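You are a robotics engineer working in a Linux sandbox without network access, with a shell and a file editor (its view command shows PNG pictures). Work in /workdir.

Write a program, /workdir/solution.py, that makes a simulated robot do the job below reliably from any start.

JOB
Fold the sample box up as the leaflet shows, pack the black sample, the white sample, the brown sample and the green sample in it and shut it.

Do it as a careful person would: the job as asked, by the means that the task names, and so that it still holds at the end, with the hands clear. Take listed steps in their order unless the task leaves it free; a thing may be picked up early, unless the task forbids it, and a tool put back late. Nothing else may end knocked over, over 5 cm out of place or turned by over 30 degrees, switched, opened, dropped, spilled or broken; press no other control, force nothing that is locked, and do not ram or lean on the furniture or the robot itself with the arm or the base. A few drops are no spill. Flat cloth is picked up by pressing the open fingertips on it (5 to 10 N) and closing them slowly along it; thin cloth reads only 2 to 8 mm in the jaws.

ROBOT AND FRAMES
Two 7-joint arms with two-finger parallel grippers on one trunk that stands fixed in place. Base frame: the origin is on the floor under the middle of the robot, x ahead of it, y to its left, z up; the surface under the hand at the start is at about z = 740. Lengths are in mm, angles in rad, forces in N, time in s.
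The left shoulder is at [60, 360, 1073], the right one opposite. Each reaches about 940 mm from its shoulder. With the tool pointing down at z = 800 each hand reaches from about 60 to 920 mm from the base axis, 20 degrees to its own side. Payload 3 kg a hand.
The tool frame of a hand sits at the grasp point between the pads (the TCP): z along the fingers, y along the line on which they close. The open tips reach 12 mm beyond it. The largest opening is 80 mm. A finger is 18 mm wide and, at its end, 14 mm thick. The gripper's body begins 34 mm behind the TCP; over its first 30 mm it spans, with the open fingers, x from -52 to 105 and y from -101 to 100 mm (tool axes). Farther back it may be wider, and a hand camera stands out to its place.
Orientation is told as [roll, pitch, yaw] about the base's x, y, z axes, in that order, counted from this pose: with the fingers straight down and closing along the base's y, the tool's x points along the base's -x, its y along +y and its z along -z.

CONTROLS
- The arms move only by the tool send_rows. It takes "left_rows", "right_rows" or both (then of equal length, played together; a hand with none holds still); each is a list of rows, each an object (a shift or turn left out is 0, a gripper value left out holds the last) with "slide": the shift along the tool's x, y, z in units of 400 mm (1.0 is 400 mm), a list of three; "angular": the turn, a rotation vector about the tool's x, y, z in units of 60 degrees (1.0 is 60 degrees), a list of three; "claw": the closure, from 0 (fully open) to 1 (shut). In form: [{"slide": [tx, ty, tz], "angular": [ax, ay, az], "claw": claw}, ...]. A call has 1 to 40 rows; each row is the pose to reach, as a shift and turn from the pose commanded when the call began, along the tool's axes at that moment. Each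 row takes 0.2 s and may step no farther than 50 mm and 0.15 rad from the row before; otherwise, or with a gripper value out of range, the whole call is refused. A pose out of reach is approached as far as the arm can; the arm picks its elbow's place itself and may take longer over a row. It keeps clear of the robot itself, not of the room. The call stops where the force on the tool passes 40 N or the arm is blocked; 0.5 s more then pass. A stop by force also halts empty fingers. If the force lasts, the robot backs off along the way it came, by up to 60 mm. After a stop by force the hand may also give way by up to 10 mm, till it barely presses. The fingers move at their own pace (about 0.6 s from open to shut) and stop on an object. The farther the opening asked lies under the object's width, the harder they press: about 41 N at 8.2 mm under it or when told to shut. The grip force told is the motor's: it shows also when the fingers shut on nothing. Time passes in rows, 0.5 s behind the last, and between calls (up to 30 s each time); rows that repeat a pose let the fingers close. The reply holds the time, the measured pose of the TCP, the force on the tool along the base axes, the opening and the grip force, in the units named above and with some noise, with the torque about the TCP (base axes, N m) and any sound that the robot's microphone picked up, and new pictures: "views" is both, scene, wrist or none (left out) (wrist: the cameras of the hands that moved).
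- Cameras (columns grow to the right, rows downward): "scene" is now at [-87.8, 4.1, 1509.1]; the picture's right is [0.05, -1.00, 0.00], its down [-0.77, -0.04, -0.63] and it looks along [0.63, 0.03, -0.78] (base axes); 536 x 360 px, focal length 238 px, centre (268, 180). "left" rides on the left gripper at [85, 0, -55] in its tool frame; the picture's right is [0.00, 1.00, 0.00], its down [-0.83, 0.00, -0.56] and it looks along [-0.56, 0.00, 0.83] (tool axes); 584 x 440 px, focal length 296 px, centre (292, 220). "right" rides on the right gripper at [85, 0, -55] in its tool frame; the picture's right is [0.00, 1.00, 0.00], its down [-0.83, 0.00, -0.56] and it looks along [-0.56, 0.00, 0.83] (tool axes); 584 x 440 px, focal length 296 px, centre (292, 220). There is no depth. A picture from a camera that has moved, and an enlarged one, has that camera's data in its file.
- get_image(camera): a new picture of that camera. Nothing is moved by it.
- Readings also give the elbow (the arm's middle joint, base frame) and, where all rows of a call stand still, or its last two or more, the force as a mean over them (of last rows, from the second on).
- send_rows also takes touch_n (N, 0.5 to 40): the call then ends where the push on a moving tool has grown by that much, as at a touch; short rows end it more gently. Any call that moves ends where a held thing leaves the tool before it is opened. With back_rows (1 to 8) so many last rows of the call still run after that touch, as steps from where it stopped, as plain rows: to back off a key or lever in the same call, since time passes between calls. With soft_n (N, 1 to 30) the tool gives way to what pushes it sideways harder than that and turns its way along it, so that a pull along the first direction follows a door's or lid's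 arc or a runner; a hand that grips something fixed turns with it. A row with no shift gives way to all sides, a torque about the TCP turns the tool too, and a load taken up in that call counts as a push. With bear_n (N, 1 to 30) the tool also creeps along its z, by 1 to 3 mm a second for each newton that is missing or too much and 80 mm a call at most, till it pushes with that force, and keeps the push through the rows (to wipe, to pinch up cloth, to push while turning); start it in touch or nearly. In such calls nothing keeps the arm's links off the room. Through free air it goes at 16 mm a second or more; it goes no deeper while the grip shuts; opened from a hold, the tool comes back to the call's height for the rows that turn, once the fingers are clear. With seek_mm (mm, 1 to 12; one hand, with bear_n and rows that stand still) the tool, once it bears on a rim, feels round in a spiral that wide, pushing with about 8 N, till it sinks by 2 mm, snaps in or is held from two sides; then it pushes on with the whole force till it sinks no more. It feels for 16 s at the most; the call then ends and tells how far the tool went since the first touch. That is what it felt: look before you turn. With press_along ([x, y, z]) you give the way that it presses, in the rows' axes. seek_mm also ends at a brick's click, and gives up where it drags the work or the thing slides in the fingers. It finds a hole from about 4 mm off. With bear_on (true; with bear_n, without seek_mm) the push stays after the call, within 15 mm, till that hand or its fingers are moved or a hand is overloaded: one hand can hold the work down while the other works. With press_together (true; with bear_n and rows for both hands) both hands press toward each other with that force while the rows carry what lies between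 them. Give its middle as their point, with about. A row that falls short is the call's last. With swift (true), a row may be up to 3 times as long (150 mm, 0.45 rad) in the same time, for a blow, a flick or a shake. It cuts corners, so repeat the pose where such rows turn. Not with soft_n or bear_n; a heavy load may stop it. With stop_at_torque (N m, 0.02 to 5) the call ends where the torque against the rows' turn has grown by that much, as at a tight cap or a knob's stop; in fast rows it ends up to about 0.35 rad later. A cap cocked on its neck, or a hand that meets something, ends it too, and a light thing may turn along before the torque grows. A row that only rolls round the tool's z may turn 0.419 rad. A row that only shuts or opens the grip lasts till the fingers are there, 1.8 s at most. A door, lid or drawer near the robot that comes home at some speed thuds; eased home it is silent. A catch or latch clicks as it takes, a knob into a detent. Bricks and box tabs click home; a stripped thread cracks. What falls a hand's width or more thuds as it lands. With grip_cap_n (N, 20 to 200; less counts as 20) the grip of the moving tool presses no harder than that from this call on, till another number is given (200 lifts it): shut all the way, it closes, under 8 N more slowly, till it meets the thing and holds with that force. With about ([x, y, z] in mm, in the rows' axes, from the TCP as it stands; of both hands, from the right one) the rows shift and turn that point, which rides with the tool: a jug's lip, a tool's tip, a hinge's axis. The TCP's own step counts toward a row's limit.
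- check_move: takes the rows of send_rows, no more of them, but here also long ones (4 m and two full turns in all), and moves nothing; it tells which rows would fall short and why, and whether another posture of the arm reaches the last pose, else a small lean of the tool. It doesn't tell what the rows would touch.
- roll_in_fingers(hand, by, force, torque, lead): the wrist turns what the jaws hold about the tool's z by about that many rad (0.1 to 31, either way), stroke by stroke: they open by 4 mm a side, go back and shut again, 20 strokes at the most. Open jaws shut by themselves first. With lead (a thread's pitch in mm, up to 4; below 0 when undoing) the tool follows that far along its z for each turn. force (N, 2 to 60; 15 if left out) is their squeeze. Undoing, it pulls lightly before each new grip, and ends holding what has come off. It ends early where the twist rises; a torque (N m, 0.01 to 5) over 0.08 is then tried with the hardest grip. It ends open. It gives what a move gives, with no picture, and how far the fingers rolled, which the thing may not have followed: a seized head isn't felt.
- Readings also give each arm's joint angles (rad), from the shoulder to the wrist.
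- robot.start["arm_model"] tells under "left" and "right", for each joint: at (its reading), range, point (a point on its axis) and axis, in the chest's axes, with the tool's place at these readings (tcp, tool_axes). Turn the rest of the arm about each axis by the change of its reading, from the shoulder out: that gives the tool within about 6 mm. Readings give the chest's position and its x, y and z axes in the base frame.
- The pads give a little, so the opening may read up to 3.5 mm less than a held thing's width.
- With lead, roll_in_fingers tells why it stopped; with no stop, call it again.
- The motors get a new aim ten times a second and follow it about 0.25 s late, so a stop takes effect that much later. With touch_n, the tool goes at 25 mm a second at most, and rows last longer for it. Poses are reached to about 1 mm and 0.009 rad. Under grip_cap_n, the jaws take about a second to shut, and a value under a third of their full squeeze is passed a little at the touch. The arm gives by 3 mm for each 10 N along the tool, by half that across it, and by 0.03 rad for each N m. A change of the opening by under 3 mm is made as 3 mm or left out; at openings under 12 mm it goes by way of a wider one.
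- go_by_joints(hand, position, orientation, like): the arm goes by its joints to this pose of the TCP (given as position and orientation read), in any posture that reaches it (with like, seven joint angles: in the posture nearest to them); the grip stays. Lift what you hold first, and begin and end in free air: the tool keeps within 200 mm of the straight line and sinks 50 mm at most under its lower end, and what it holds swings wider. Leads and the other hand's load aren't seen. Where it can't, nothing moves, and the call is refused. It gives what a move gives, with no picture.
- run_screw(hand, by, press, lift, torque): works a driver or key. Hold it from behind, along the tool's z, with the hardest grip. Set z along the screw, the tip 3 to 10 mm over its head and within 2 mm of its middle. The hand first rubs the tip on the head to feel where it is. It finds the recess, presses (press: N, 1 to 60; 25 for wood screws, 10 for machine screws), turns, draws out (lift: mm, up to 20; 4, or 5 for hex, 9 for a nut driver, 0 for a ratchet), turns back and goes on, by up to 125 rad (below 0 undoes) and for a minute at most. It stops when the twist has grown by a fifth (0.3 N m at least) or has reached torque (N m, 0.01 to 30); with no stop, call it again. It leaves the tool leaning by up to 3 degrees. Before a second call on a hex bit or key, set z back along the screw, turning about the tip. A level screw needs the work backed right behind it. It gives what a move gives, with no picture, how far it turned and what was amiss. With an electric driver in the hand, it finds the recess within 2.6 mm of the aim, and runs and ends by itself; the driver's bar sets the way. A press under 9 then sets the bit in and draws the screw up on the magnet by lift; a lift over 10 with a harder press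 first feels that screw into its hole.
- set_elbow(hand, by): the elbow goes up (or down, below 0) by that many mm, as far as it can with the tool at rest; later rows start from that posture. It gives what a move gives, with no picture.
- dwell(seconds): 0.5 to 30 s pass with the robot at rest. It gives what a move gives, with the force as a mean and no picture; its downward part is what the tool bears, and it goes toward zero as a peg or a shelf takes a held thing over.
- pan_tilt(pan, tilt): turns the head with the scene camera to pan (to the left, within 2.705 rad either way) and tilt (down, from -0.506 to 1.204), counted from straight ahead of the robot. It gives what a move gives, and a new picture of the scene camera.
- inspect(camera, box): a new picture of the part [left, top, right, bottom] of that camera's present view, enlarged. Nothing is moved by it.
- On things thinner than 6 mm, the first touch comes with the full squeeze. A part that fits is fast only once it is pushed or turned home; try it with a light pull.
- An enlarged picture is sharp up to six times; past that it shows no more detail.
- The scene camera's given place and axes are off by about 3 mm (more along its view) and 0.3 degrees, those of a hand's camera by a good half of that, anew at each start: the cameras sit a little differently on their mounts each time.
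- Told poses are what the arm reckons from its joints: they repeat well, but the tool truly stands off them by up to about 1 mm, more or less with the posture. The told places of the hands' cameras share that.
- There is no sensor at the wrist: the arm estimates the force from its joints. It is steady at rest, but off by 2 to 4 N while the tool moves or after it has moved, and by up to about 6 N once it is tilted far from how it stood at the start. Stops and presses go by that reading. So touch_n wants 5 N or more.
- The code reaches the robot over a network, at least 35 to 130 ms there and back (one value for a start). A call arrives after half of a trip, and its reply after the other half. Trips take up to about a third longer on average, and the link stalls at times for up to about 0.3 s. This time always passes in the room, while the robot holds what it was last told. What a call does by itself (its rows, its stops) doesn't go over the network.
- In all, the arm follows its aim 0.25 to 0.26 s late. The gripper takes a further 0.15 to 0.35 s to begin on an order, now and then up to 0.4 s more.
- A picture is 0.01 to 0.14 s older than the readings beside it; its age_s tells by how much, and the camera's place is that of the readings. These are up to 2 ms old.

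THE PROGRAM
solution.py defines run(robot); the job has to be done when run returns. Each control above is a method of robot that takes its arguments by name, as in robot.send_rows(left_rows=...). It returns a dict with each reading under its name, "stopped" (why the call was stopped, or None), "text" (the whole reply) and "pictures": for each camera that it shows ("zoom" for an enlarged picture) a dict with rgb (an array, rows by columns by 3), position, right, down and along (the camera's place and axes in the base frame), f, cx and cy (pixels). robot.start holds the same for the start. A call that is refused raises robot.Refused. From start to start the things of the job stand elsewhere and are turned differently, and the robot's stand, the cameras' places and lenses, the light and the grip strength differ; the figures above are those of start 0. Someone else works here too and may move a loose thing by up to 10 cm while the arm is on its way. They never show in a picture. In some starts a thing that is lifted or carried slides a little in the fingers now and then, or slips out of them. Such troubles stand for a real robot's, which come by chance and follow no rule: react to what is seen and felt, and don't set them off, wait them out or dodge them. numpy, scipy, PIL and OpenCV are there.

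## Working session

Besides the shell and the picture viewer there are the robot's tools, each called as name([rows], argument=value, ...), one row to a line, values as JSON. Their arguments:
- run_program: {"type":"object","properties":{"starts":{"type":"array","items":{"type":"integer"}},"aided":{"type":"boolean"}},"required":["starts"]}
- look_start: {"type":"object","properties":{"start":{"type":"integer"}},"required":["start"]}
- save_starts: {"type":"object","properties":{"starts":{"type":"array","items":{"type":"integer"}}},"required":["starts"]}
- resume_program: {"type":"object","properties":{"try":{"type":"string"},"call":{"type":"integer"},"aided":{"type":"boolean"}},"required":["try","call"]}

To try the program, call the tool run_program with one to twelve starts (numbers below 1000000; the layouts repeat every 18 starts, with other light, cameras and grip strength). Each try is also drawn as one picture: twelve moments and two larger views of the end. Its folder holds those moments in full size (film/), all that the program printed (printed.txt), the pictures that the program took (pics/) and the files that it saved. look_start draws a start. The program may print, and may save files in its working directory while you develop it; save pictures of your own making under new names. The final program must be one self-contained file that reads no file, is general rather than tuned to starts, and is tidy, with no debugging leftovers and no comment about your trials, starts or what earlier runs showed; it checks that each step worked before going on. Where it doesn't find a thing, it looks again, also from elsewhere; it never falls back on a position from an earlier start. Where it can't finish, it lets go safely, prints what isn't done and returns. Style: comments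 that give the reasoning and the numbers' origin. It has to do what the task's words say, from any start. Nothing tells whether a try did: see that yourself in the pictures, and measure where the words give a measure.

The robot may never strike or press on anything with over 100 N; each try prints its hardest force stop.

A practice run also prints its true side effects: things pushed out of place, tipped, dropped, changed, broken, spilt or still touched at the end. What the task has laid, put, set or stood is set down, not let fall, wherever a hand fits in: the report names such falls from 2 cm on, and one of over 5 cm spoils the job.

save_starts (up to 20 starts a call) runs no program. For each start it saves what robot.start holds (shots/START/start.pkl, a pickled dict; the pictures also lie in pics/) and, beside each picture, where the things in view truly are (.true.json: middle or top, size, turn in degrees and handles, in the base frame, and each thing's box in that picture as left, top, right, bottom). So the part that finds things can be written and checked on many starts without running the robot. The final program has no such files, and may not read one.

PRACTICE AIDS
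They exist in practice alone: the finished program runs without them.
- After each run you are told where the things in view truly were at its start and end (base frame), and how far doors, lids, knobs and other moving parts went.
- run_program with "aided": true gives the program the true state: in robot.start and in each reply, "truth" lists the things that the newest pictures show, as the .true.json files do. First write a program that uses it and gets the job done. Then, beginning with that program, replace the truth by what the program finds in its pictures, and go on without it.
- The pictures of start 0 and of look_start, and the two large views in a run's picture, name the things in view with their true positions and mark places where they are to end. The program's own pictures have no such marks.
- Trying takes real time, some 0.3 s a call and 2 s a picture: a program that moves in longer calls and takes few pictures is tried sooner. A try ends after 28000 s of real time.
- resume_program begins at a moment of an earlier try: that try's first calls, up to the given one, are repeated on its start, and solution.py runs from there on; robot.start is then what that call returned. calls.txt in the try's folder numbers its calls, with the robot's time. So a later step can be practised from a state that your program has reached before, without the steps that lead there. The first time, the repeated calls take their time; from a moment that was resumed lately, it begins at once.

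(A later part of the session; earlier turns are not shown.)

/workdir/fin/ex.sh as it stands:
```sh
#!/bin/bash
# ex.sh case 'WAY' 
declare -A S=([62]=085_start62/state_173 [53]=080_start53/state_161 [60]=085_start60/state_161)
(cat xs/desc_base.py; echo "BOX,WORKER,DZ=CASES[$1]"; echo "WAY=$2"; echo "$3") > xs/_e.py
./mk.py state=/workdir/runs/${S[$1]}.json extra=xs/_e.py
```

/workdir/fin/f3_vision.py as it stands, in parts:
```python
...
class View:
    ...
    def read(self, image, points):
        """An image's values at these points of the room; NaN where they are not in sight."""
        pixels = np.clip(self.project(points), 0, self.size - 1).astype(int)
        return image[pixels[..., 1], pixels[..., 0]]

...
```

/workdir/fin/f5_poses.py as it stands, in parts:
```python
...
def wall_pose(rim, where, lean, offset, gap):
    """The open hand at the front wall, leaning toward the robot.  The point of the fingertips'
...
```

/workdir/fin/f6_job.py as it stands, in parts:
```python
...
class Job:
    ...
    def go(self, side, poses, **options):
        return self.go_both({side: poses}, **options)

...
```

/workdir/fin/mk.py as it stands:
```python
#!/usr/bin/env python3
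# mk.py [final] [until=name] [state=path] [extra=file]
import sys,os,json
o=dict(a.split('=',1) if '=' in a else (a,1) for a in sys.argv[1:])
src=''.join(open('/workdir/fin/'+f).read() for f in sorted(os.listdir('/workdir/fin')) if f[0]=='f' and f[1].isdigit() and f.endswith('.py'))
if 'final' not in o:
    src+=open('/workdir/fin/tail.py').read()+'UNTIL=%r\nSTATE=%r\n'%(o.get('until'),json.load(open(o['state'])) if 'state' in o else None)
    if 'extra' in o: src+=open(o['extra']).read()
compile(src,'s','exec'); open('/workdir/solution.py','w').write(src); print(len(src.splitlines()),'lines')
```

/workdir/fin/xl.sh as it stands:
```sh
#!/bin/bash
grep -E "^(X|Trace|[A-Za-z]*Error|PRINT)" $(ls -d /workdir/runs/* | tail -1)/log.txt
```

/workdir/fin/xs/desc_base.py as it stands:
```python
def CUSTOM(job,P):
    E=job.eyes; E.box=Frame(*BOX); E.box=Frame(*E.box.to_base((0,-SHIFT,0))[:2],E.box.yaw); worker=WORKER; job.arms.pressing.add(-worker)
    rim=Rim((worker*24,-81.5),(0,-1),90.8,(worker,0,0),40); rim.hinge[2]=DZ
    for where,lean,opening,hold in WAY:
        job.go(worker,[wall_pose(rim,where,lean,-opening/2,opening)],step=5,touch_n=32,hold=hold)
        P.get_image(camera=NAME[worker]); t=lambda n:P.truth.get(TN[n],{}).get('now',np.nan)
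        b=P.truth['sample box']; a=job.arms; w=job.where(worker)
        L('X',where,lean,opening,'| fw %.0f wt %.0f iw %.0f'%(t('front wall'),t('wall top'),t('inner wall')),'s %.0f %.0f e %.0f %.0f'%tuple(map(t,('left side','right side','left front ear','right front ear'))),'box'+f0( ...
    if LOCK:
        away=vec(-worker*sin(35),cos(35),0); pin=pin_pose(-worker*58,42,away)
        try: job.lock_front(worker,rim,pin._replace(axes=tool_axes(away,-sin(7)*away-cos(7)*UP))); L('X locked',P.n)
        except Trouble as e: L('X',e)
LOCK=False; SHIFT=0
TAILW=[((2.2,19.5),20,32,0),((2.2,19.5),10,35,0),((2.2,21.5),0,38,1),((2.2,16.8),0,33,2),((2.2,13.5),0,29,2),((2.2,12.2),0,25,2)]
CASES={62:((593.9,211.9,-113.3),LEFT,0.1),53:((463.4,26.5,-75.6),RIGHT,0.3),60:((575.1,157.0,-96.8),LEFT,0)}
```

resume_program(try="085_start62", call=197, aided=true)

```text
start 62: the program ran to its end; ended at 398 s after 22 calls; force stops 1, the hardest at 44 N; side effects: none; picture: runs/091_start62/film.png
truly, at the start (base frame, mm): sample box middle [525.0, 168.0, 741.0], turned -84.0 degrees; sample middle [606.0, -26.0, 762.0], turned 102.0 degrees; sample box inside top [527.0, 168.0, 743.0], turned -84.0 degrees; sample middle [529.0, -39.0, 762.0], turned 95.0 degrees; sample middle [452.0, -51.0, 762.0], turned 97.0 degrees; sample middle [374.0, -63.0, 762.0], turned 104.0 degrees; sample box left back ear middle [614.0, 301.0, 741.0], turned to 0.0 degrees (shut 90.0, open 0.0); sample box left lid wing middle [716.0, 302.0, 741.0], turned to 0.0 degrees (shut 90.0, open 0.0); sample box back wall middle [628.0, 179.0, 741.0], turned to -0.0 degrees (shut 90.0, open 0.0); sample box lid middle [725.0, 189.0, 741.0], turned to 0.0 degrees (shut 90.0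, open 0.0); sample box left side middle [512.0, 290.0, 741.0], turned to 0.0 degrees (shut 90.0, open 0.0); sample box lid flap middle [818.0, 199.0, 741.0], turned to 0.0 degrees (shut 90.0, open 0.0); sample box right back ear middle [640.0, 57.0, 741.0], turned to 0.0 degrees (shut 90.0, open 0.0); sample box right lid wing middle [740.0, 77.0, 741.0], turned to 0.0 degrees (shut 90.0, open 0.0); sample box left front ear middle [407.0, 279.0, 741.0], turned to -0.0 degrees (shut 90.0, open 0.0); sample box front wall middle [422.0, 157.0, 741.0], turned to -0.0 degrees (shut 90.0, open 0.0)
truly, at the end (base frame, mm): sample box middle [599.0, 210.0, 742.0], turned -115.0 degrees; sample middle [606.0, -26.0, 762.0], turned 102.0 degrees; sample box inside top [601.0, 210.0, 743.0], turned -115.0 degrees; sample middle [529.0, -39.0, 762.0], turned 95.0 degrees; sample middle [452.0, -51.0, 762.0], turned 97.0 degrees; sample middle [374.0, -63.0, 762.0], turned 104.0 degrees; box leaflet middle [710.0, 597.0, 873.0], turned -75.0 degrees; sample box left front ear middle [559.0, 312.0, 765.0], turned to 88.2 degrees (shut 90.0, open 0.0); sample box wall top middle [502.0, 255.0, 779.0], turned to 55.8 degrees (shut 90.0, open 0.0); sample box inner wall middle [514.0, 249.0, 799.0], turned to 17.5 degrees (shut 90.0, open 0.0); sample box front wall middle [513.0, 250.0, 759.0], turned to 51.9 degrees (shut 90.0, open 0.0); sample box left side middle [642.0, 304.0, 763.0], turned to 85.5 degrees (shut 90.0, open 0.0); sample box right front ear middle [496.0, 173.0, 766.0], turned to 89.7 degrees (shut 90.0, open 0.0)
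truly, parts that move: sample box left back ear turns from 90 (shut) to 0 (open) degrees: 0 at the start, 0 to 84.1 on the way, 84 at the end; sample box left lid wing turns from 90 (shut) to 0 (open) degrees: 0 at the start, 0 to 0 on the way, 0 at the end; sample box back wall turns from 90 (shut) to 0 (open) degrees: -0 at the start, -0 to -0 on the way, -0 at the end; sample box lid turns from 90 (shut) to 0 (open) degrees: 0 at the start, 0 to 0 on the way, 0 at the end; sample box left side turns from 90 (shut) to 0 (open) degrees: 0 at the start, 0 to 91.6 on the way, 85.5 at the end; sample box lid flap turns from 90 (shut) to 0 (open) degrees: 0 at the start, 0 to 0 on the way, 0 at the end; sample box right back ear turns from 90 (shut) to 0 (open) degrees: 0 at the start, 0 to 85.9 on the way, 85.8 at the end; sample box right lid wing turns from 90 (shut) to 0 (open) degrees: 0 at the start, 0 to 0 on the way, 0 at the end
```

```bash
cd /workdir/fin; ./xl.sh
```

```text
X (12.5, 40.5) 35 32 | fw 86 wt 54 iw 9 s 81 84 e 92 90 box(0.7,-3.3,1.0) vz (-87.9,60.5) F (-2,6) w32.5 g1
X (9, 37) 35 32 | fw 89 wt 59 iw 10 s 81 84 e 96 93 box(0.7,-3.3,1.0) vz (-84.1,57.3) F (-0,7) w32.5 g2
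X (7, 32) 35 32 | fw 89 wt 69 iw 10 s 84 85 e 97 96 box(0.7,-3.3,1.0) vz (-81.8,52.5) F (1,7) w32.8 g2
X (5, 26) 35 32 | fw 91 wt 84 iw 11 s 89 89 e 98 98 box(-0.3,-3.7,1.0) vz (-80.8,46.1) F (-1,5) w31.2 g8
X (3, 21) 30 32 | fw 91 wt 86 iw 18 s 90 90 e 98 98 box(-0.3,-3.7,1.0) vz (-78.2,43.0) F (-7,14) w32.5 g3
X (2.2, 19.5) 20 32 | fw 91 wt 98 iw 20 s 92 92 e 95 95 box(-0.3,-3.7,1.0) vz (-74.7,38.6) F (-11,11) w33.0 g5
X (2.2, 19.5) 10 35 | fw 91 wt 99 iw 25 s 92 92 e 94 94 box(0.7,-3.3,1.0) vz (-70.2,35.5) F (-7,9) w36.0 g8
X (2.2, 21.5) 0 38 | fw 91 wt 98 iw 31 s 92 92 e 94 94 box(0.3,-2.4,1.0) vz (-67.2,32.7) F (-10,5) w37.0 g10
PRINT stopped stopped in row 3 (right hand): the force on the tool passed its limit at 44 N (the readings are from after the stop); the commanded pose is now the measured one
```

```bash
cd /workdir; grep -E "^  #" runs/091_start62/log.txt | cut -c1-230; grep -E "^  #" runs/089_start62/log.txt | head -14 | cut -c1-200
```

```text
  #175 378 send_ 3 {'touch_n': 32} L(-24.0,-87.9,60.5) F(1,-2,6) w32.5 pin28  
  #177 379 send_ 1 {'touch_n': 32} L(-23.7,-84.1,57.3) F(-1,-0,7) w32.5 pin28  
  #179 380 send_ 2 {'touch_n': 32} L(-23.7,-81.8,52.5) F(-1,1,7) w32.8 pin28  
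  #181 381 send_ 2 {'touch_n': 32} L(-23.9,-80.8,46.1) F(-0,-1,5) w31.2 pin28  
  #183 382 send_ 3 {'touch_n': 32} L(-23.5,-78.2,43.0) F(1,-7,14) w32.5 pin27  
  #185 384 send_ 2 {'touch_n': 32} L(-23.6,-74.7,38.6) F(1,-11,11) w33.0 pin26  
  #187 385 send_ 2 {'touch_n': 32} L(-23.8,-70.2,35.5) F(-1,-7,9) w36.0 pin28  
  #189 387 send_ 3 {'touch_n': 32} L(-24.4,-67.2,32.7) F(-1,-10,5) w37.0 pin28  
  #191 388 send_ 4 {'touch_n': 32} L(-24.9,-67.7,31.7) F(1,-1,-1) w30.0 pin3 STOP stopped in row 3 (right hand): the force on the tool passed its limit at 44 N (the readings are from after the 
  #192 389 send_ 5  L(-24.7,-67.9,129.4) F(2,1,-2) w33.0 pin2  
  #193 391 send_ 4  R(57.2,40.7,36.5) F(0,-2,1) w0.0  
  #194 392 send_ 5  R(57.5,40.7,129.9) F(1,-2,1) w0.0  
  #195 398 send_ 23  L(-242.4,-317.7,190.8) F(0,1,-0) w0.0 R(787.1,125.7,188.9) F(-0,-3,2) w0.0  
  #175 378 send_ 3 {'touch_n': 32} L(-24.0,-86.4,60.5) F(1,-2,6) w32.5 pin28  
  #177 379 send_ 1 {'touch_n': 32} L(-23.7,-82.6,57.3) F(-1,-0,7) w32.5 pin28  
  #179 380 send_ 2 {'touch_n': 32} L(-23.7,-80.3,52.5) F(-1,1,7) w32.8 pin28  
  #181 381 send_ 2 {'touch_n': 32} L(-24.0,-80.1,45.9) F(1,1,7) w32.8 pin28  
  #183 383 send_ 3 {'touch_n': 32} L(-23.8,-77.4,40.4) F(1,-2,7) w32.5 pin28  
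  #185 385 send_ 2 {'touch_n': 32} L(-23.9,-73.6,37.5) F(0,-5,7) w32.2 pin26  
  #187 386 send_ 2 {'touch_n': 32} L(-24.2,-68.5,34.6) F(-2,-3,10) w35.5 pin30  
  #189 388 send_ 3 {'touch_n': 32} L(-24.3,-64.9,33.2) F(-1,0,2) w38.0 pin29  
  #191 390 send_ 4 {'touch_n': 32} L(-23.7,-67.2,29.2) F(-0,1,3) w33.0 pin29  
  #193 391 send_ 3 {'touch_n': 32} L(-23.9,-69.6,26.2) F(0,-2,5) w28.0 pin28  
  #195 392 send_ 3 {'touch_n': 32} L(-23.7,-71.7,24.8) F(-1,1,-2) w24.2 pin29 STOP stopped in row 3 (left hand): the held thing left the tool; the commanded pose is now the measured one 
  #196 393 send_ 1 {'touch_n': 32} L(-23.7,-71.7,24.8) F(-0,-3,2) w24.2 pin29  
  #198 395 send_ 4  R(60.3,38.8,20.3) F(1,-2,-0) w0.0  
  #199 396 send_ 2  R(58.3,41.1,15.9) F(3,-2,2) w0.0  
```

```bash
cd /workdir/fin; python3 - <<'E'
s=open('xs/desc_base.py').read()
s=s.replace("""        job.go(worker,[wall_pose(rim,where,lean,-opening/2,opening)],step=5,touch_n=32,hold=hold)
""","""        p=wall_pose(rim,where,lean,-opening/2,opening)
        job.go(worker,[p._replace(gap=None),p] if lean==0 and opening<34 else [p],step=5,touch_n=32,hold=hold)
""")
s=s.replace("TAILW=[((2.2,19.5),20,32,0),((2.2,19.5),10,35,0),((2.2,21.5),0,38,1),((2.2,16.8),0,33,2),((2.2,13.5),0,29,2),((2.2,12.2),0,25,2)]",
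"TAILW=[((3,19.5),20,32,0),((3,19.5),10,35,0),((3,21.5),0,38,1),((3,16.8),0,33,2),((3,13.5),0,29,2),((3,12.2),0,25,2)]\nHEADW=[((12.5,40.5),35,32,0),((9,37),35,32,0),((7,32),35,32,0),((5.5,26),35,32,0),((3.5,21),30,32,1)]")
open('xs/desc_base.py','w').write(s)
E
./ex.sh 62 "HEADW+TAILW" "LOCK=True; SHIFT=-1.5" && echo built
```

```text
2142 lines
built
```

resume_program(try="085_start62", call=197, aided=true)

```text
start 62: the program ran to its end; ended at 410 s after 40 calls; force stops 0; side effects: none; picture: runs/092_start62/film.png
truly, at the start (base frame, mm): sample box middle [525.0, 168.0, 741.0], turned -84.0 degrees; sample middle [606.0, -26.0, 762.0], turned 102.0 degrees; sample box inside top [527.0, 168.0, 743.0], turned -84.0 degrees; sample middle [529.0, -39.0, 762.0], turned 95.0 degrees; sample middle [452.0, -51.0, 762.0], turned 97.0 degrees; sample middle [374.0, -63.0, 762.0], turned 104.0 degrees; sample box left back ear middle [614.0, 301.0, 741.0], turned to 0.0 degrees (shut 90.0, open 0.0); sample box left lid wing middle [716.0, 302.0, 741.0], turned to 0.0 degrees (shut 90.0, open 0.0); sample box back wall middle [628.0, 179.0, 741.0], turned to -0.0 degrees (shut 90.0, open 0.0); sample box lid middle [725.0, 189.0, 741.0], turned to 0.0 degrees (shut 90.0, open 0.0); sample box left side middle [512.0, 290.0, 741.0], turned to 0.0 degrees (shut 90.0, open 0.0); sample box lid flap middle [818.0, 199.0, 741.0], turned to 0.0 degrees (shut 90.0, open 0.0); sample box right back ear middle [640.0, 57.0, 741.0], turned to 0.0 degrees (shut 90.0, open 0.0); sample box right lid wing middle [740.0, 77.0, 741.0], turned to 0.0 degrees (shut 90.0, open 0.0); sample box left front ear middle [407.0, 279.0, 741.0],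 turned to -0.0 degrees (shut 90.0, open 0.0); sample box front wall middle [422.0, 157.0, 741.0], turned to -0.0 degrees (shut 90.0, open 0.0)
truly, at the end (base frame, mm): sample box middle [597.0, 212.0, 742.0], turned -113.0 degrees; sample middle [606.0, -26.0, 762.0], turned 102.0 degrees; sample box inside top [598.0, 211.0, 743.0], turned -113.0 degrees; sample middle [529.0, -39.0, 762.0], turned 95.0 degrees; sample middle [452.0, -51.0, 762.0], turned 97.0 degrees; sample middle [374.0, -63.0, 762.0], turned 104.0 degrees; sample box right back ear middle [640.0, 109.0, 763.0], turned to 85.7 degrees (shut 90.0, open 0.0); sample box right side middle [557.0, 118.0, 763.0], turned to 88.7 degrees (shut 90.0, open 0.0); sample box wall top middle [524.0, 243.0, 785.0], turned to 79.9 degrees (shut 90.0, open 0.0); sample box inner wall middle [528.0, 241.0, 765.0], turned to 99.0 degrees (shut 90.0, open 0.0); sample box back wall middle [692.0, 172.0, 742.0], turned to -0.1 degrees (shut 90.0, open 0.0); sample box front wall middle [521.0, 244.0, 763.0], turned to 89.4 degrees (shut 90.0, open 0.0); sample box left front ear middle [554.0, 312.0, 764.0], turned to 89.5 degrees (shut 90.0, open 0.0); sample box left side middle [636.0, 306.0, 763.0], turned to 88.7 degrees (shut 90.0, open 0.0); sample box left back ear middle [701.0, 252.0, 763.0], turned to 84.0 degrees (shut 90.0, open 0.0); sample box lid middle [782.0, 134.0, 741.0], turned to 0.1 degrees (shut 90.0, open 0.0)
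truly, parts that move: sample box left back ear turns from 90 (shut) to 0 (open) degrees: 0 at the start, 0 to 84.1 on the way, 84 at the end; sample box left lid wing turns from 90 (shut) to 0 (open) degrees: 0 at the start, 0 to 0 on the way, 0 at the end; sample box back wall turns from 90 (shut) to 0 (open) degrees: -0 at the start, -1.4 to 0.1 on the way, -0.1 at the end; sample box lid turns from 90 (shut) to 0 (open) degrees: 0 at the start, 0 to 0.1 on the way, 0.1 at the end; sample box left side turns from 90 (shut) to 0 (open) degrees: 0 at the start, 0 to 90.7 on the way, 88.7 at the end; sample box lid flap turns from 90 (shut) to 0 (open) degrees: 0 at the start, 0 to 0 on the way, 0 at the end; sample box right back ear turns from 90 (shut) to 0 (open) degrees: 0 at the start, 0 to 85.9 on the way, 85.7 at the end; sample box right lid wing turns from 90 (shut) to 0 (open) degrees: 0 at the start, 0 to 0 on the way, 0 at the end
```

```bash
cd /workdir/fin; ./xl.sh; ./ex.sh 62 "HEADW+TAILW" "LOCK=True; SHIFT=4.8" && echo built
```

```text
X (12.5, 40.5) 35 32 | fw 86 wt 54 iw 9 s 81 84 e 92 90 box(0.7,-3.3,1.0) vz (-87.9,60.5) F (-2,6) w32.5 g1
X (9, 37) 35 32 | fw 89 wt 59 iw 10 s 81 84 e 96 93 box(0.7,-3.3,1.0) vz (-84.1,57.3) F (-0,7) w32.5 g2
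X (7, 32) 35 32 | fw 89 wt 69 iw 10 s 84 85 e 97 96 box(0.7,-3.3,1.0) vz (-81.8,52.5) F (1,7) w32.8 g2
X (5.5, 26) 35 32 | fw 90 wt 81 iw 10 s 88 88 e 98 98 box(-0.3,-3.7,1.0) vz (-80.5,46.8) F (1,7) w33.0 g4
X (3.5, 21) 30 32 | fw 91 wt 96 iw 10 s 90 91 e 95 96 box(-0.3,-3.7,1.0) vz (-78.4,41.7) F (-7,10) w32.5 g3
X (3, 19.5) 20 32 | fw 91 wt 99 iw 19 s 91 92 e 94 94 box(-0.3,-3.7,1.0) vz (-75.1,38.4) F (-6,8) w33.0 g4
X (3, 19.5) 10 35 | fw 91 wt 98 iw 26 s 91 92 e 93 94 box(-0.3,-3.7,1.0) vz (-70.6,35.6) F (-7,8) w35.5 g8
X (3, 21.5) 0 38 | fw 91 wt 98 iw 31 s 91 92 e 93 93 box(-0.3,-3.7,1.0) vz (-67.2,33.0) F (-5,4) w37.8 g2
X (3, 16.8) 0 33 | fw 91 wt 98 iw 40 s 91 92 e 93 93 box(0.3,-2.4,1.0) vz (-69.6,29.8) F (-6,6) w32.5 g7
X (3, 13.5) 0 29 | fw 91 wt 97 iw 49 s 91 91 e 92 92 box(-0.1,-1.4,1.0) vz (-70.2,26.2) F (-5,3) w29.5 g6
X (3, 12.2) 0 25 | fw 90 wt 94 iw 59 s 90 90 e 92 92 box(-0.1,-1.4,1.0) vz (-71.6,25.2) F (-3,5) w26.0 g4
X locked 213
2142 lines
built
```

resume_program(try="085_start62", call=197, aided=true)

```text
start 62: the program ran to its end; ended at 407 s after 37 calls; force stops 0; side effects: none; picture: runs/093_start62/film.png
truly, at the start (base frame, mm): sample box middle [525.0, 168.0, 741.0], turned -84.0 degrees; sample middle [606.0, -26.0, 762.0], turned 102.0 degrees; sample box inside top [527.0, 168.0, 743.0], turned -84.0 degrees; sample middle [529.0, -39.0, 762.0], turned 95.0 degrees; sample middle [452.0, -51.0, 762.0], turned 97.0 degrees; sample middle [374.0, -63.0, 762.0], turned 104.0 degrees; sample box left back ear middle [614.0, 301.0, 741.0], turned to 0.0 degrees (shut 90.0, open 0.0); sample box left lid wing middle [716.0, 302.0, 741.0], turned to 0.0 degrees (shut 90.0, open 0.0); sample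 box back wall middle [628.0, 179.0, 741.0], turned to -0.0 degrees (shut 90.0, open 0.0); sample box lid middle [725.0, 189.0, 741.0], turned to 0.0 degrees (shut 90.0, open 0.0); sample box left side middle [512.0, 290.0, 741.0], turned to 0.0 degrees (shut 90.0, open 0.0); sample box lid flap middle [818.0, 199.0, 741.0], turned to 0.0 degrees (shut 90.0, open 0.0); sample box right back ear middle [640.0, 57.0, 741.0], turned to 0.0 degrees (shut 90.0, open 0.0); sample box right lid wing middle [740.0, 77.0, 741.0], turned to 0.0 degrees (shut 90.0, open 0.0); sample box left front ear middle [407.0, 279.0, 741.0], turned to -0.0 degrees (shut 90.0, open 0.0); sample box front wall middle [422.0, 157.0, 741.0], turned to -0.0 degrees (shut 90.0, open 0.0)
truly, at the end (base frame, mm): sample box middle [590.0, 213.0, 742.0], turned -113.0 degrees; sample middle [606.0, -26.0, 762.0], turned 102.0 degrees; sample box inside top [591.0, 212.0, 743.0], turned -113.0 degrees; sample middle [529.0, -39.0, 762.0], turned 95.0 degrees; sample middle [452.0, -51.0, 762.0], turned 97.0 degrees; sample middle [374.0, -63.0, 762.0], turned 104.0 degrees; sample box right back ear middle [633.0, 110.0, 763.0], turned to 85.7 degrees (shut 90.0, open 0.0); sample box right side middle [550.0, 119.0, 763.0], turned to 88.7 degrees (shut 90.0, open 0.0); sample box wall top middle [517.0, 244.0, 785.0], turned to 80.1 degrees (shut 90.0, open 0.0); sample box back wall middle [685.0, 172.0, 742.0], turned to -0.1 degrees (shut 90.0, open 0.0); sample box inner wall middle [521.0, 242.0, 765.0], turned to 98.8 degrees (shut 90.0, open 0.0); sample box front wall middle [514.0, 245.0, 763.0], turned to 89.4 degrees (shut 90.0, open 0.0); sample box left front ear middle [547.0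, 313.0, 764.0], turned to 89.5 degrees (shut 90.0, open 0.0); sample box left side middle [630.0, 307.0, 763.0], turned to 88.7 degrees (shut 90.0, open 0.0); sample box left back ear middle [695.0, 253.0, 763.0], turned to 83.9 degrees (shut 90.0, open 0.0); sample box lid middle [775.0, 134.0, 741.0], turned to 0.1 degrees (shut 90.0, open 0.0)
truly, parts that move: sample box left back ear turns from 90 (shut) to 0 (open) degrees: 0 at the start, 0 to 84.1 on the way, 83.9 at the end; sample box left lid wing turns from 90 (shut) to 0 (open) degrees: 0 at the start, 0 to 0 on the way, 0 at the end; sample box back wall turns from 90 (shut) to 0 (open) degrees: -0 at the start, -1.3 to 0.3 on the way, -0.1 at the end; sample box lid turns from 90 (shut) to 0 (open) degrees: 0 at the start, 0 to 0.1 on the way, 0.1 at the end; sample box left side turns from 90 (shut) to 0 (open) degrees: 0 at the start, 0 to 91.9 on the way, 88.7 at the end; sample box lid flap turns from 90 (shut) to 0 (open) degrees: 0 at the start, 0 to 0 on the way, 0 at the end; sample box right back ear turns from 90 (shut) to 0 (open) degrees: 0 at the start, 0 to 85.9 on the way, 85.7 at the end; sample box right lid wing turns from 90 (shut) to 0 (open) degrees: 0 at the start, 0 to 0 on the way, 0 at the end
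```

```bash
cd /workdir/fin; ./xl.sh; ./ex.sh 53 "HEADW+TAILW" "LOCK=True; SHIFT=0" && echo built
```

```text
X (12.5, 40.5) 35 32 | fw 79 wt 57 iw 11 s 81 84 e 88 90 box(0.7,3.0,1.0) vz (-87.5,60.7) F (-1,8) w32.5 g2
X (9, 37) 35 32 | fw 80 wt 65 iw 11 s 81 84 e 89 90 box(0.7,3.0,1.0) vz (-84.5,57.2) F (-1,8) w32.5 g2
X (7, 32) 35 32 | fw 80 wt 76 iw 11 s 84 84 e 92 90 box(0.7,3.0,1.0) vz (-82.2,52.7) F (0,8) w32.8 g2
X (5.5, 26) 35 32 | fw 81 wt 89 iw 11 s 88 88 e 93 92 box(-0.3,2.6,1.0) vz (-80.4,46.6) F (0,7) w32.5 g2
X (3.5, 21) 30 32 | fw 85 wt 94 iw 15 s 91 91 e 96 95 box(-0.3,2.6,1.0) vz (-77.4,42.9) F (-2,14) w32.8 g3
X (3, 19.5) 20 32 | fw 86 wt 93 iw 24 s 92 92 e 95 94 box(-0.3,2.6,1.0) vz (-72.8,42.0) F (-2,18) w32.8 g3
X (3, 19.5) 10 35 | fw 87 wt 92 iw 38 s 92 92 e 90 90 box(-0.3,2.6,1.0) vz (-68.0,35.6) F (3,4) w36.0 g1
X (3, 21.5) 0 38 | fw 88 wt 97 iw 34 s 91 91 e 90 90 box(-0.3,2.6,1.0) vz (-64.4,33.9) F (2,2) w39.2 g1
X (3, 16.8) 0 33 | fw 88 wt 98 iw 44 s 91 91 e 90 90 box(-0.3,2.6,1.0) vz (-66.6,29.2) F (3,4) w33.8 g2
X (3, 13.5) 0 29 | fw 88 wt 98 iw 52 s 91 91 e 90 90 box(-0.3,2.6,1.0) vz (-68.7,26.5) F (3,4) w29.2 g2
X (3, 12.2) 0 25 | fw 88 wt 98 iw 59 s 91 91 e 90 90 box(-0.3,2.6,1.0) vz (-70.8,24.7) F (4,2) w25.5 g2
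X locked 210
2142 lines
built
```

resume_program(try="080_start53", call=201, aided=true)

```text
start 53: the program ran to its end; ended at 389 s after 13 calls; force stops 1, the hardest at 49 N; side effects: none; picture: runs/094_start53/film.png
truly, at the start (base frame, mm): sample box middle [443.0, 110.0, 741.0], turned -98.0 degrees; sample middle [751.0, -164.0, 762.0], turned 78.0 degrees; sample box inside top [445.0, 109.0, 743.0], turned -98.0 degrees; sample middle [676.0, -145.0, 762.0], turned 71.0 degrees; sample middle [600.0, -125.0, 762.0], turned 73.0 degrees; sample middle [525.0, -105.0, 762.0], turned 80.0 degrees; sample board middle [638.0, -135.0, 746.0], turned 75.0 degrees; sample box left lid wing middle [662.0, 192.0, 741.0], turned to 0.0 degrees (shut 90.0, open 0.0); sample box left back ear middle [563.0, 216.0, 741.0], turned to 0.0 degrees (shut 90.0, open 0.0); drop cloth middle [829.0, -439.0, 765.0], its own corners [[908.0, -536.0, 747.0], [861.0, -442.0, 741.0], [910.0, -362.0, 780.0], [746.0, -436.0, 743.0]], 16% lying open; sample box lid middle [642.0, 80.0, 741.0], turned to 0.0 degrees (shut 90.0, open 0.0); sample box back wall middle [545.0, 94.0, 741.0], turned to -0.0 degrees (shut 90.0, open 0.0); sample box left side middle [461.0, 231.0, 741.0], turned to 0.0 degrees (shut 90.0, open 0.0); sample box lid flap middle [735.0, 66.0, 741.0], turned to 0.0 degrees (shut 90.0, open 0.0); box leaflet middle [723.0, 500.0, 873.0], turned -87.0 degrees; sample box right lid wing middle [628.0, -33.0, 741.0], turned to 0.0 degrees (shut 90.0, open 0.0)
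truly, at the end (base frame, mm): sample box middle [468.0, 26.0, 742.0], turned -74.0 degrees; sample middle [754.0, -170.0, 762.0], turned 83.0 degrees; sample box inside top [470.0, 26.0, 743.0], turned -74.0 degrees; sample middle [678.0, -157.0, 762.0], turned 76.0 degrees; sample middle [601.0, -143.0, 762.0], turned 78.0 degrees; sample middle [524.0, -130.0, 762.0], turned 85.0 degrees; box leaflet middle [723.0, 500.0, 873.0], turned -87.0 degrees
truly, parts that move: sample box left lid wing turns from 90 (shut) to 0 (open) degrees: 0 at the start, 0 to 0 on the way, 0 at the end; sample box left back ear turns from 90 (shut) to 0 (open) degrees: 0 at the start, -22.1 to 144.7 on the way, 84.8 at the end; sample box lid turns from 90 (shut) to 0 (open) degrees: 0 at the start, 0 to 0 on the way, -0 at the end; sample box back wall turns from 90 (shut) to 0 (open) degrees: -0 at the start, -0 to -0 on the way, -0 at the end; sample box left side turns from 90 (shut) to 0 (open) degrees: 0 at the start, 0 to 143.9 on the way, 83.3 at the end; sample box lid flap turns from 90 (shut) to 0 (open) degrees: 0 at the start, 0 to 0 on the way, 0 at the end; sample box right lid wing turns from 90 (shut) to 0 (open) degrees: 0 at the start, 0 to 0 on the way, 0 at the end; sample box left front ear turns from 90 (shut) to 0 (open) degrees: 0 at the start, -22.1 to 140.3 on the way, 82.4 at the end
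```

```bash
cd /workdir/fin; ./xl.sh; ./ex.sh 60 "HEADW+TAILW" "LOCK=True; SHIFT=0" && echo built
```

```text
X (12.5, 40.5) 35 32 | fw 72 wt 69 iw 8 s 83 86 e 86 88 box(2.6,-0.0,1.0) vz (-88.3,61.5) F (-5,8) w32.1 g0
X (9, 37) 35 32 | fw 74 wt 68 iw 8 s 83 86 e 87 88 box(2.6,-0.0,1.0) vz (-86.9,61.5) F (-9,18) w31.9 g0
X (7, 32) 35 32 | fw 76 wt 67 iw 8 s 83 86 e 87 88 box(2.6,-0.0,1.0) vz (-85.6,61.5) F (-12,33) w31.1 g0
PRINT stopped stopped in row 2 (right hand): the force on the tool passed its limit at 49 N (the readings are from after the stop); the commanded pose is now the measured one
2142 lines
built
```

```bash
cd /workdir/fin; python3 - <<'E'
s=open('xs/desc_base.py').read()
import re
s=re.sub(r"HEADW=.*","HEADW=[((20,34),35,40,0),((13.5,32.5),35,36,0),((8,30.5),35,32,0),((5.5,26),35,32,0),((3.5,21),30,32,1)]",s)
open('xs/desc_base.py','w').write(s)
E
./ex.sh 53 "HEADW+TAILW" "LOCK=True; SHIFT=0" && echo built
```

```text
2142 lines
built
```

resume_program(try="080_start53", call=201, aided=true)

```text
start 53: the program ran to its end; ended at 410 s after 43 calls; force stops 0; side effects: none; picture: runs/095_start53/film.png
truly, at the start (base frame, mm): sample box middle [443.0, 110.0, 741.0], turned -98.0 degrees; sample middle [751.0, -164.0, 762.0], turned 78.0 degrees; sample box inside top [445.0, 109.0, 743.0], turned -98.0 degrees; sample middle [676.0, -145.0, 762.0], turned 71.0 degrees; sample middle [600.0, -125.0, 762.0], turned 73.0 degrees; sample middle [525.0, -105.0, 762.0], turned 80.0 degrees; sample board middle [638.0, -135.0, 746.0], turned 75.0 degrees; sample box left lid wing middle [662.0, 192.0, 741.0], turned to 0.0 degrees (shut 90.0, open 0.0); sample box left back ear middle [563.0, 216.0, 741.0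], turned to 0.0 degrees (shut 90.0, open 0.0); drop cloth middle [829.0, -439.0, 765.0], its own corners [[908.0, -536.0, 747.0], [861.0, -442.0, 741.0], [910.0, -362.0, 780.0], [746.0, -436.0, 743.0]], 16% lying open; sample box lid middle [642.0, 80.0, 741.0], turned to 0.0 degrees (shut 90.0, open 0.0); sample box back wall middle [545.0, 94.0, 741.0], turned to -0.0 degrees (shut 90.0, open 0.0); sample box left side middle [461.0, 231.0, 741.0], turned to 0.0 degrees (shut 90.0, open 0.0); sample box lid flap middle [735.0, 66.0, 741.0], turned to 0.0 degrees (shut 90.0, open 0.0); box leaflet middle [723.0, 500.0, 873.0], turned -87.0 degrees; sample box right lid wing middle [628.0, -33.0, 741.0], turned to 0.0 degrees (shut 90.0, open 0.0)
truly, at the end (base frame, mm): sample box middle [463.0, 23.0, 742.0], turned -76.0 degrees; sample middle [755.0, -170.0, 762.0], turned 83.0 degrees; sample box inside top [465.0, 23.0, 743.0], turned -76.0 degrees; sample box left back ear middle [522.0, 118.0, 763.0], turned to 84.7 degrees (shut 90.0, open 0.0); sample box left side middle [438.0, 122.0, 763.0], turned to 88.7 degrees (shut 90.0, open 0.0); sample box wall top middle [387.0, 4.0, 785.0], turned to 80.2 degrees (shut 90.0, open 0.0); sample box back wall middle [563.0, 49.0, 742.0], turned to -0.1 degrees (shut 90.0, open 0.0); sample box inner wall middle [391.0, 4.0, 765.0], turned to 98.7 degrees (shut 90.0, open 0.0); sample box front wall middle [384.0, 3.0, 763.0], turned to 89.4 degrees (shut 90.0, open 0.0); sample box right front ear middle [406.0, -69.0, 764.0], turned to 89.5 degrees (shut 90.0, open 0.0); sample box left front ear middle [369.0, 76.0, 764.0], turned to 89.5 degrees (shut 90.0, open 0.0); sample box right back ear middle [559.0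, -33.0, 763.0], turned to 88.6 degrees (shut 90.0, open 0.0); sample box right side middle [489.0, -76.0, 763.0], turned to 88.7 degrees (shut 90.0, open 0.0); sample box lid middle [658.0, 73.0, 741.0], turned to 0.0 degrees (shut 90.0, open 0.0); sample box lid flap middle [749.0, 96.0, 741.0], turned to 0.0 degrees (shut 90.0, open 0.0); sample board middle [639.0, -151.0, 746.0], turned 80.0 degrees
truly, parts that move: sample box left lid wing turns from 90 (shut) to 0 (open) degrees: 0 at the start, 0 to 0 on the way, 0 at the end; sample box left back ear turns from 90 (shut) to 0 (open) degrees: 0 at the start, 0 to 84.8 on the way, 84.7 at the end; sample box lid turns from 90 (shut) to 0 (open) degrees: 0 at the start, 0 to 0 on the way, 0 at the end; sample box back wall turns from 90 (shut) to 0 (open) degrees: -0 at the start, -1 to 0.1 on the way, -0.1 at the end; sample box left side turns from 90 (shut) to 0 (open) degrees: 0 at the start, 0 to 92.1 on the way, 88.7 at the end; sample box lid flap turns from 90 (shut) to 0 (open) degrees: 0 at the start, 0 to 0 on the way, 0 at the end; sample box right lid wing turns from 90 (shut) to 0 (open) degrees: 0 at the start, 0 to 0 on the way, 0 at the end; sample box wall top turns from 90 (shut) to 0 (open) degrees: 67.3 at the start, 67.3 to 97.2 on the way, 80.2 at the end
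```

```bash
cd /workdir/fin; ./xl.sh; ./ex.sh 62 "HEADW+TAILW" "LOCK=True; SHIFT=-1.5" && echo built
```

```text
X (20, 34) 35 40 | fw 69 wt 77 iw 9 s 84 86 e 86 88 box(2.6,-0.0,1.0) vz (-91.9,56.2) F (-2,4) w40.2 g1
X (13.5, 32.5) 35 36 | fw 70 wt 83 iw 10 s 84 86 e 87 88 box(2.6,-0.0,1.0) vz (-87.4,53.5) F (-2,4) w36.2 g0
X (8, 30.5) 35 32 | fw 75 wt 83 iw 9 s 84 86 e 93 88 box(2.6,-0.0,1.0) vz (-84.1,51.9) F (-4,8) w33.5 g4
X (5.5, 26) 35 32 | fw 78 wt 89 iw 9 s 88 88 e 96 89 box(2.6,-0.0,1.0) vz (-81.5,47.7) F (-3,9) w33.8 g4
X (3.5, 21) 30 32 | fw 83 wt 92 iw 19 s 92 91 e 99 92 box(2.6,-0.0,1.0) vz (-77.9,42.7) F (-3,12) w32.4 g2
X (3, 19.5) 20 32 | fw 83 wt 90 iw 23 s 92 91 e 99 92 box(2.6,-0.0,1.0) vz (-75.0,44.6) F (-9,25) w32.4 g1
X (3, 19.5) 10 35 | fw 85 wt 80 iw 40 s 92 89 e 98 91 box(2.6,-0.0,1.0) vz (-69.7,42.2) F (-6,22) w35.9 g1
X (3, 21.5) 0 38 | fw 88 wt 91 iw 40 s 89 89 e 90 90 box(2.6,-0.0,1.0) vz (-65.2,33.8) F (1,1) w38.6 g2
X (3, 16.8) 0 33 | fw 88 wt 96 iw 45 s 90 90 e 90 90 box(2.6,-0.0,1.0) vz (-67.1,29.0) F (4,1) w33.2 g2
X (3, 13.5) 0 29 | fw 88 wt 97 iw 50 s 90 90 e 90 90 box(2.6,-0.0,1.0) vz (-68.8,26.6) F (5,0) w29.7 g2
X (3, 12.2) 0 25 | fw 88 wt 97 iw 57 s 90 90 e 90 90 box(2.6,-0.0,1.0) vz (-71.1,24.7) F (6,0) w25.4 g2
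X locked 204
2142 lines
built
```

```bash
cd /workdir/fin; python3 - <<'E'
s=open('xs/desc_base.py').read()
import re
s=re.sub(r"HEADW=.*","HEADW=[((20,34),35,40,0),((13,32.5),35,36,0),((7.5,30.5),35,32,0),((5,26),35,32,0),((3,21.5),30,32,1)]",s)
s=s.replace("TAILW=[((3,19.5),20,32,0),((3,19.5),10,35,0),((3,21.5),0,38,1),","TAILW=[((2.5,21.5),20,37,1),((2.5,21.5),10,37,0),((2.5,21.5),0,37,0),")
open('xs/desc_base.py','w').write(s)
E
./ex.sh 53 "HEADW+TAILW" "LOCK=True; SHIFT=0" && echo built
```

```text
2142 lines
built
```

resume_program(try="080_start53", call=201, aided=true)

```text
start 53: the program ran to its end; ended at 416 s after 49 calls; force stops 0; side effects: none; picture: runs/096_start53/film.png
truly, at the start (base frame, mm): sample box middle [443.0, 110.0, 741.0], turned -98.0 degrees; sample middle [751.0, -164.0, 762.0], turned 78.0 degrees; sample box inside top [445.0, 109.0, 743.0], turned -98.0 degrees; sample middle [676.0, -145.0, 762.0], turned 71.0 degrees; sample middle [600.0, -125.0, 762.0], turned 73.0 degrees; sample middle [525.0, -105.0, 762.0], turned 80.0 degrees; sample board middle [638.0, -135.0, 746.0], turned 75.0 degrees; sample box left lid wing middle [662.0, 192.0, 741.0], turned to 0.0 degrees (shut 90.0, open 0.0); sample box left back ear middle [563.0, 216.0, 741.0], turned to 0.0 degrees (shut 90.0, open 0.0); drop cloth middle [829.0, -439.0, 765.0], its own corners [[908.0, -536.0, 747.0], [861.0, -442.0, 741.0], [910.0, -362.0, 780.0], [746.0, -436.0, 743.0]], 16% lying open; sample box lid middle [642.0, 80.0, 741.0], turned to 0.0 degrees (shut 90.0, open 0.0); sample box back wall middle [545.0, 94.0, 741.0], turned to -0.0 degrees (shut 90.0, open 0.0); sample box left side middle [461.0, 231.0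, 741.0], turned to 0.0 degrees (shut 90.0, open 0.0); sample box lid flap middle [735.0, 66.0, 741.0], turned to 0.0 degrees (shut 90.0, open 0.0); box leaflet middle [723.0, 500.0, 873.0], turned -87.0 degrees; sample box right lid wing middle [628.0, -33.0, 741.0], turned to 0.0 degrees (shut 90.0, open 0.0)
truly, at the end (base frame, mm): sample box middle [464.0, 23.0, 742.0], turned -76.0 degrees; sample middle [755.0, -170.0, 762.0], turned 83.0 degrees; sample box inside top [466.0, 24.0, 743.0], turned -76.0 degrees; sample box left back ear middle [523.0, 119.0, 763.0], turned to 84.7 degrees (shut 90.0, open 0.0); sample box left side middle [439.0, 122.0, 763.0], turned to 88.7 degrees (shut 90.0, open 0.0); sample box wall top middle [388.0, 4.0, 785.0], turned to 80.8 degrees (shut 90.0, open 0.0); sample box back wall middle [565.0, 49.0, 742.0], turned to 0.0 degrees (shut 90.0, open 0.0); sample box inner wall middle [392.0, 5.0, 765.0], turned to 98.1 degrees (shut 90.0, open 0.0); sample box front wall middle [385.0, 3.0, 763.0], turned to 89.4 degrees (shut 90.0, open 0.0); sample box right front ear middle [407.0, -69.0, 764.0], turned to 89.5 degrees (shut 90.0, open 0.0); sample box left front ear middle [370.0, 76.0, 764.0], turned to 89.5 degrees (shut 90.0, open 0.0); sample box right back ear middle [560.0, -32.0, 763.0], turned to 88.6 degrees (shut 90.0, open 0.0); sample box right side middle [490.0, -75.0, 763.0], turned to 88.8 degrees (shut 90.0, open 0.0); sample box lid middle [659.0, 74.0, 742.0], turned to -0.0 degrees (shut 90.0, open 0.0); sample box lid flap middle [750.0, 97.0, 741.0], turned to 0.0 degrees (shut 90.0, open 0.0); sample board middle [639.0, -150.0, 746.0], turned 80.0 degrees
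truly, parts that move: sample box left lid wing turns from 90 (shut) to 0 (open) degrees: 0 at the start, 0 to 0 on the way, 0 at the end; sample box left back ear turns from 90 (shut) to 0 (open) degrees: 0 at the start, 0 to 84.8 on the way, 84.7 at the end; sample box lid turns from 90 (shut) to 0 (open) degrees: 0 at the start, 0 to 0 on the way, -0 at the end; sample box back wall turns from 90 (shut) to 0 (open) degrees: -0 at the start, -0.9 to 0.2 on the way, 0 at the end; sample box left side turns from 90 (shut) to 0 (open) degrees: 0 at the start, 0 to 91.9 on the way, 88.7 at the end; sample box lid flap turns from 90 (shut) to 0 (open) degrees: 0 at the start, 0 to 0 on the way, 0 at the end; sample box right lid wing turns from 90 (shut) to 0 (open) degrees: 0 at the start, 0 to 0 on the way, 0 at the end; sample box wall top turns from 90 (shut) to 0 (open) degrees: 67.3 at the start, 67.3 to 98.4 on the way, 80.8 at the end
```

```bash
cd /workdir/fin; ./xl.sh; ./ex.sh 62 "HEADW+TAILW" "LOCK=True; SHIFT=-1.5" && echo built
```

```text
X (20, 34) 35 40 | fw 69 wt 77 iw 9 s 84 86 e 86 88 box(2.6,-0.0,1.0) vz (-91.9,56.2) F (-2,4) w40.2 g1
X (13, 32.5) 35 36 | fw 70 wt 83 iw 10 s 84 86 e 86 88 box(2.6,-0.0,1.0) vz (-87.4,53.6) F (-2,4) w36.2 g0
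X (7.5, 30.5) 35 32 | fw 76 wt 83 iw 9 s 84 86 e 93 88 box(2.6,-0.0,1.0) vz (-83.5,51.9) F (-4,8) w33.5 g4
X (5, 26) 35 32 | fw 80 wt 86 iw 9 s 86 87 e 97 90 box(2.6,-0.0,1.0) vz (-80.9,48.6) F (-4,10) w33.8 g4
X (3, 21.5) 30 32 | fw 84 wt 94 iw 13 s 92 91 e 100 94 box(2.6,-0.0,1.0) vz (-76.8,43.0) F (-2,11) w32.9 g3
X (2.5, 21.5) 20 37 | fw 90 wt 98 iw 12 s 91 90 e 93 93 box(2.6,-0.0,1.0) vz (-70.8,40.8) F (-1,6) w37.3 g0
X (2.5, 21.5) 10 37 | fw 90 wt 98 iw 20 s 91 90 e 93 93 box(2.6,-0.0,1.0) vz (-67.0,38.3) F (2,4) w37.5 g1
X (2.5, 21.5) 0 37 | fw 90 wt 98 iw 29 s 91 90 e 92 92 box(2.6,-0.0,1.0) vz (-64.7,35.4) F (1,4) w37.0 g1
X (3, 16.8) 0 33 | fw 90 wt 98 iw 39 s 91 90 e 90 91 box(2.6,-0.0,1.0) vz (-66.5,29.9) F (4,3) w34.0 g1
X (3, 13.5) 0 29 | fw 90 wt 98 iw 49 s 91 90 e 90 90 box(2.6,-0.0,1.0) vz (-68.7,26.6) F (4,3) w29.4 g1
X (3, 12.2) 0 25 | fw 90 wt 98 iw 55 s 91 90 e 90 90 box(2.6,-0.0,1.0) vz (-70.7,24.9) F (5,2) w25.9 g2
X locked 210
2142 lines
built
```

resume_program(try="085_start62", call=197, aided=true)

```text
start 62: the program ran to its end; ended at 408 s after 39 calls; force stops 0; side effects: none; picture: runs/097_start62/film.png
truly, at the start (base frame, mm): sample box middle [525.0, 168.0, 741.0], turned -84.0 degrees; sample middle [606.0, -26.0, 762.0], turned 102.0 degrees; sample box inside top [527.0, 168.0, 743.0], turned -84.0 degrees; sample middle [529.0, -39.0, 762.0], turned 95.0 degrees; sample middle [452.0, -51.0, 762.0], turned 97.0 degrees; sample middle [374.0, -63.0, 762.0], turned 104.0 degrees; sample box left back ear middle [614.0, 301.0, 741.0], turned to 0.0 degrees (shut 90.0, open 0.0); sample box left lid wing middle [716.0, 302.0, 741.0], turned to 0.0 degrees (shut 90.0, open 0.0); sample box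 back wall middle [628.0, 179.0, 741.0], turned to -0.0 degrees (shut 90.0, open 0.0); sample box lid middle [725.0, 189.0, 741.0], turned to 0.0 degrees (shut 90.0, open 0.0); sample box left side middle [512.0, 290.0, 741.0], turned to 0.0 degrees (shut 90.0, open 0.0); sample box lid flap middle [818.0, 199.0, 741.0], turned to 0.0 degrees (shut 90.0, open 0.0); sample box right back ear middle [640.0, 57.0, 741.0], turned to 0.0 degrees (shut 90.0, open 0.0); sample box right lid wing middle [740.0, 77.0, 741.0], turned to 0.0 degrees (shut 90.0, open 0.0); sample box left front ear middle [407.0, 279.0, 741.0], turned to -0.0 degrees (shut 90.0, open 0.0); sample box front wall middle [422.0, 157.0, 741.0], turned to -0.0 degrees (shut 90.0, open 0.0)
truly, at the end (base frame, mm): sample box middle [594.0, 213.0, 742.0], turned -113.0 degrees; sample middle [606.0, -26.0, 762.0], turned 102.0 degrees; sample box inside top [595.0, 212.0, 743.0], turned -113.0 degrees; sample middle [529.0, -39.0, 762.0], turned 95.0 degrees; sample middle [452.0, -51.0, 762.0], turned 97.0 degrees; sample middle [374.0, -63.0, 762.0], turned 104.0 degrees; sample box right back ear middle [636.0, 110.0, 764.0], turned to 85.7 degrees (shut 90.0, open 0.0); sample box right side middle [553.0, 119.0, 763.0], turned to 88.7 degrees (shut 90.0, open 0.0); sample box wall top middle [522.0, 244.0, 785.0], turned to 80.2 degrees (shut 90.0, open 0.0); sample box back wall middle [689.0, 172.0, 742.0], turned to -0.1 degrees (shut 90.0, open 0.0); sample box inner wall middle [525.0, 242.0, 765.0], turned to 98.7 degrees (shut 90.0, open 0.0); sample box front wall middle [519.0, 245.0, 763.0], turned to 89.4 degrees (shut 90.0, open 0.0); sample box left front ear middle [551.0, 313.0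, 764.0], turned to 89.5 degrees (shut 90.0, open 0.0); sample box left side middle [634.0, 307.0, 763.0], turned to 88.7 degrees (shut 90.0, open 0.0); sample box left back ear middle [699.0, 252.0, 763.0], turned to 84.0 degrees (shut 90.0, open 0.0); sample box lid middle [779.0, 133.0, 741.0], turned to 0.1 degrees (shut 90.0, open 0.0)
truly, parts that move: sample box left back ear turns from 90 (shut) to 0 (open) degrees: 0 at the start, 0 to 84.1 on the way, 84 at the end; sample box left lid wing turns from 90 (shut) to 0 (open) degrees: 0 at the start, 0 to 0 on the way, 0 at the end; sample box back wall turns from 90 (shut) to 0 (open) degrees: -0 at the start, -1.5 to 0.3 on the way, -0.1 at the end; sample box lid turns from 90 (shut) to 0 (open) degrees: 0 at the start, 0 to 0.1 on the way, 0.1 at the end; sample box left side turns from 90 (shut) to 0 (open) degrees: 0 at the start, 0 to 91.8 on the way, 88.7 at the end; sample box lid flap turns from 90 (shut) to 0 (open) degrees: 0 at the start, 0 to 0 on the way, 0 at the end; sample box right back ear turns from 90 (shut) to 0 (open) degrees: 0 at the start, 0 to 85.9 on the way, 85.7 at the end; sample box right lid wing turns from 90 (shut) to 0 (open) degrees: 0 at the start, 0 to 0 on the way, 0 at the end
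```

```bash
cd /workdir/fin; ./xl.sh; ./ex.sh 62 "HEADW+TAILW" "LOCK=True; SHIFT=4.8" && echo built
```

```text
X (20, 34) 35 40 | fw 82 wt 61 iw 11 s 81 84 e 90 90 box(0.7,-3.3,1.0) vz (-91.8,56.5) F (-0,8) w40.5 g2
X (13, 32.5) 35 36 | fw 86 wt 64 iw 11 s 82 84 e 95 92 box(0.7,-3.3,1.0) vz (-86.8,54.5) F (0,7) w36.0 g2
X (7.5, 30.5) 35 32 | fw 89 wt 72 iw 12 s 85 85 e 97 97 box(-0.3,-3.7,1.0) vz (-82.5,50.8) F (1,6) w32.5 g2
X (5, 26) 35 32 | fw 91 wt 81 iw 11 s 88 88 e 99 99 box(-0.3,-3.7,1.0) vz (-80.4,46.1) F (-1,8) w32.5 g2
X (3, 21.5) 30 32 | fw 91 wt 83 iw 20 s 89 89 e 98 98 box(-0.3,-3.7,1.0) vz (-78.3,43.8) F (-8,14) w32.8 g3
X (2.5, 21.5) 20 37 | fw 91 wt 92 iw 19 s 91 91 e 97 97 box(-0.3,-3.7,1.0) vz (-72.8,40.2) F (-7,5) w37.5 g3
X (2.5, 21.5) 10 37 | fw 91 wt 98 iw 21 s 92 92 e 95 95 box(-0.3,-3.7,1.0) vz (-69.4,37.5) F (-6,6) w37.8 g4
X (2.5, 21.5) 0 37 | fw 91 wt 99 iw 29 s 92 92 e 94 94 box(0.7,-3.3,1.0) vz (-67.4,34.1) F (-7,8) w37.8 g5
X (3, 16.8) 0 33 | fw 91 wt 98 iw 41 s 92 92 e 93 93 box(0.3,-2.4,1.0) vz (-69.9,29.5) F (-7,4) w32.0 g6
X (3, 13.5) 0 29 | fw 90 wt 98 iw 50 s 92 92 e 91 91 box(-0.1,-1.4,1.0) vz (-70.4,25.7) F (2,1) w29.5 g1
X (3, 12.2) 0 25 | fw 89 wt 98 iw 56 s 92 91 e 90 90 box(-0.1,-1.4,1.0) vz (-72.5,24.5) F (3,0) w25.8 g1
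X locked 212
2142 lines
built
```

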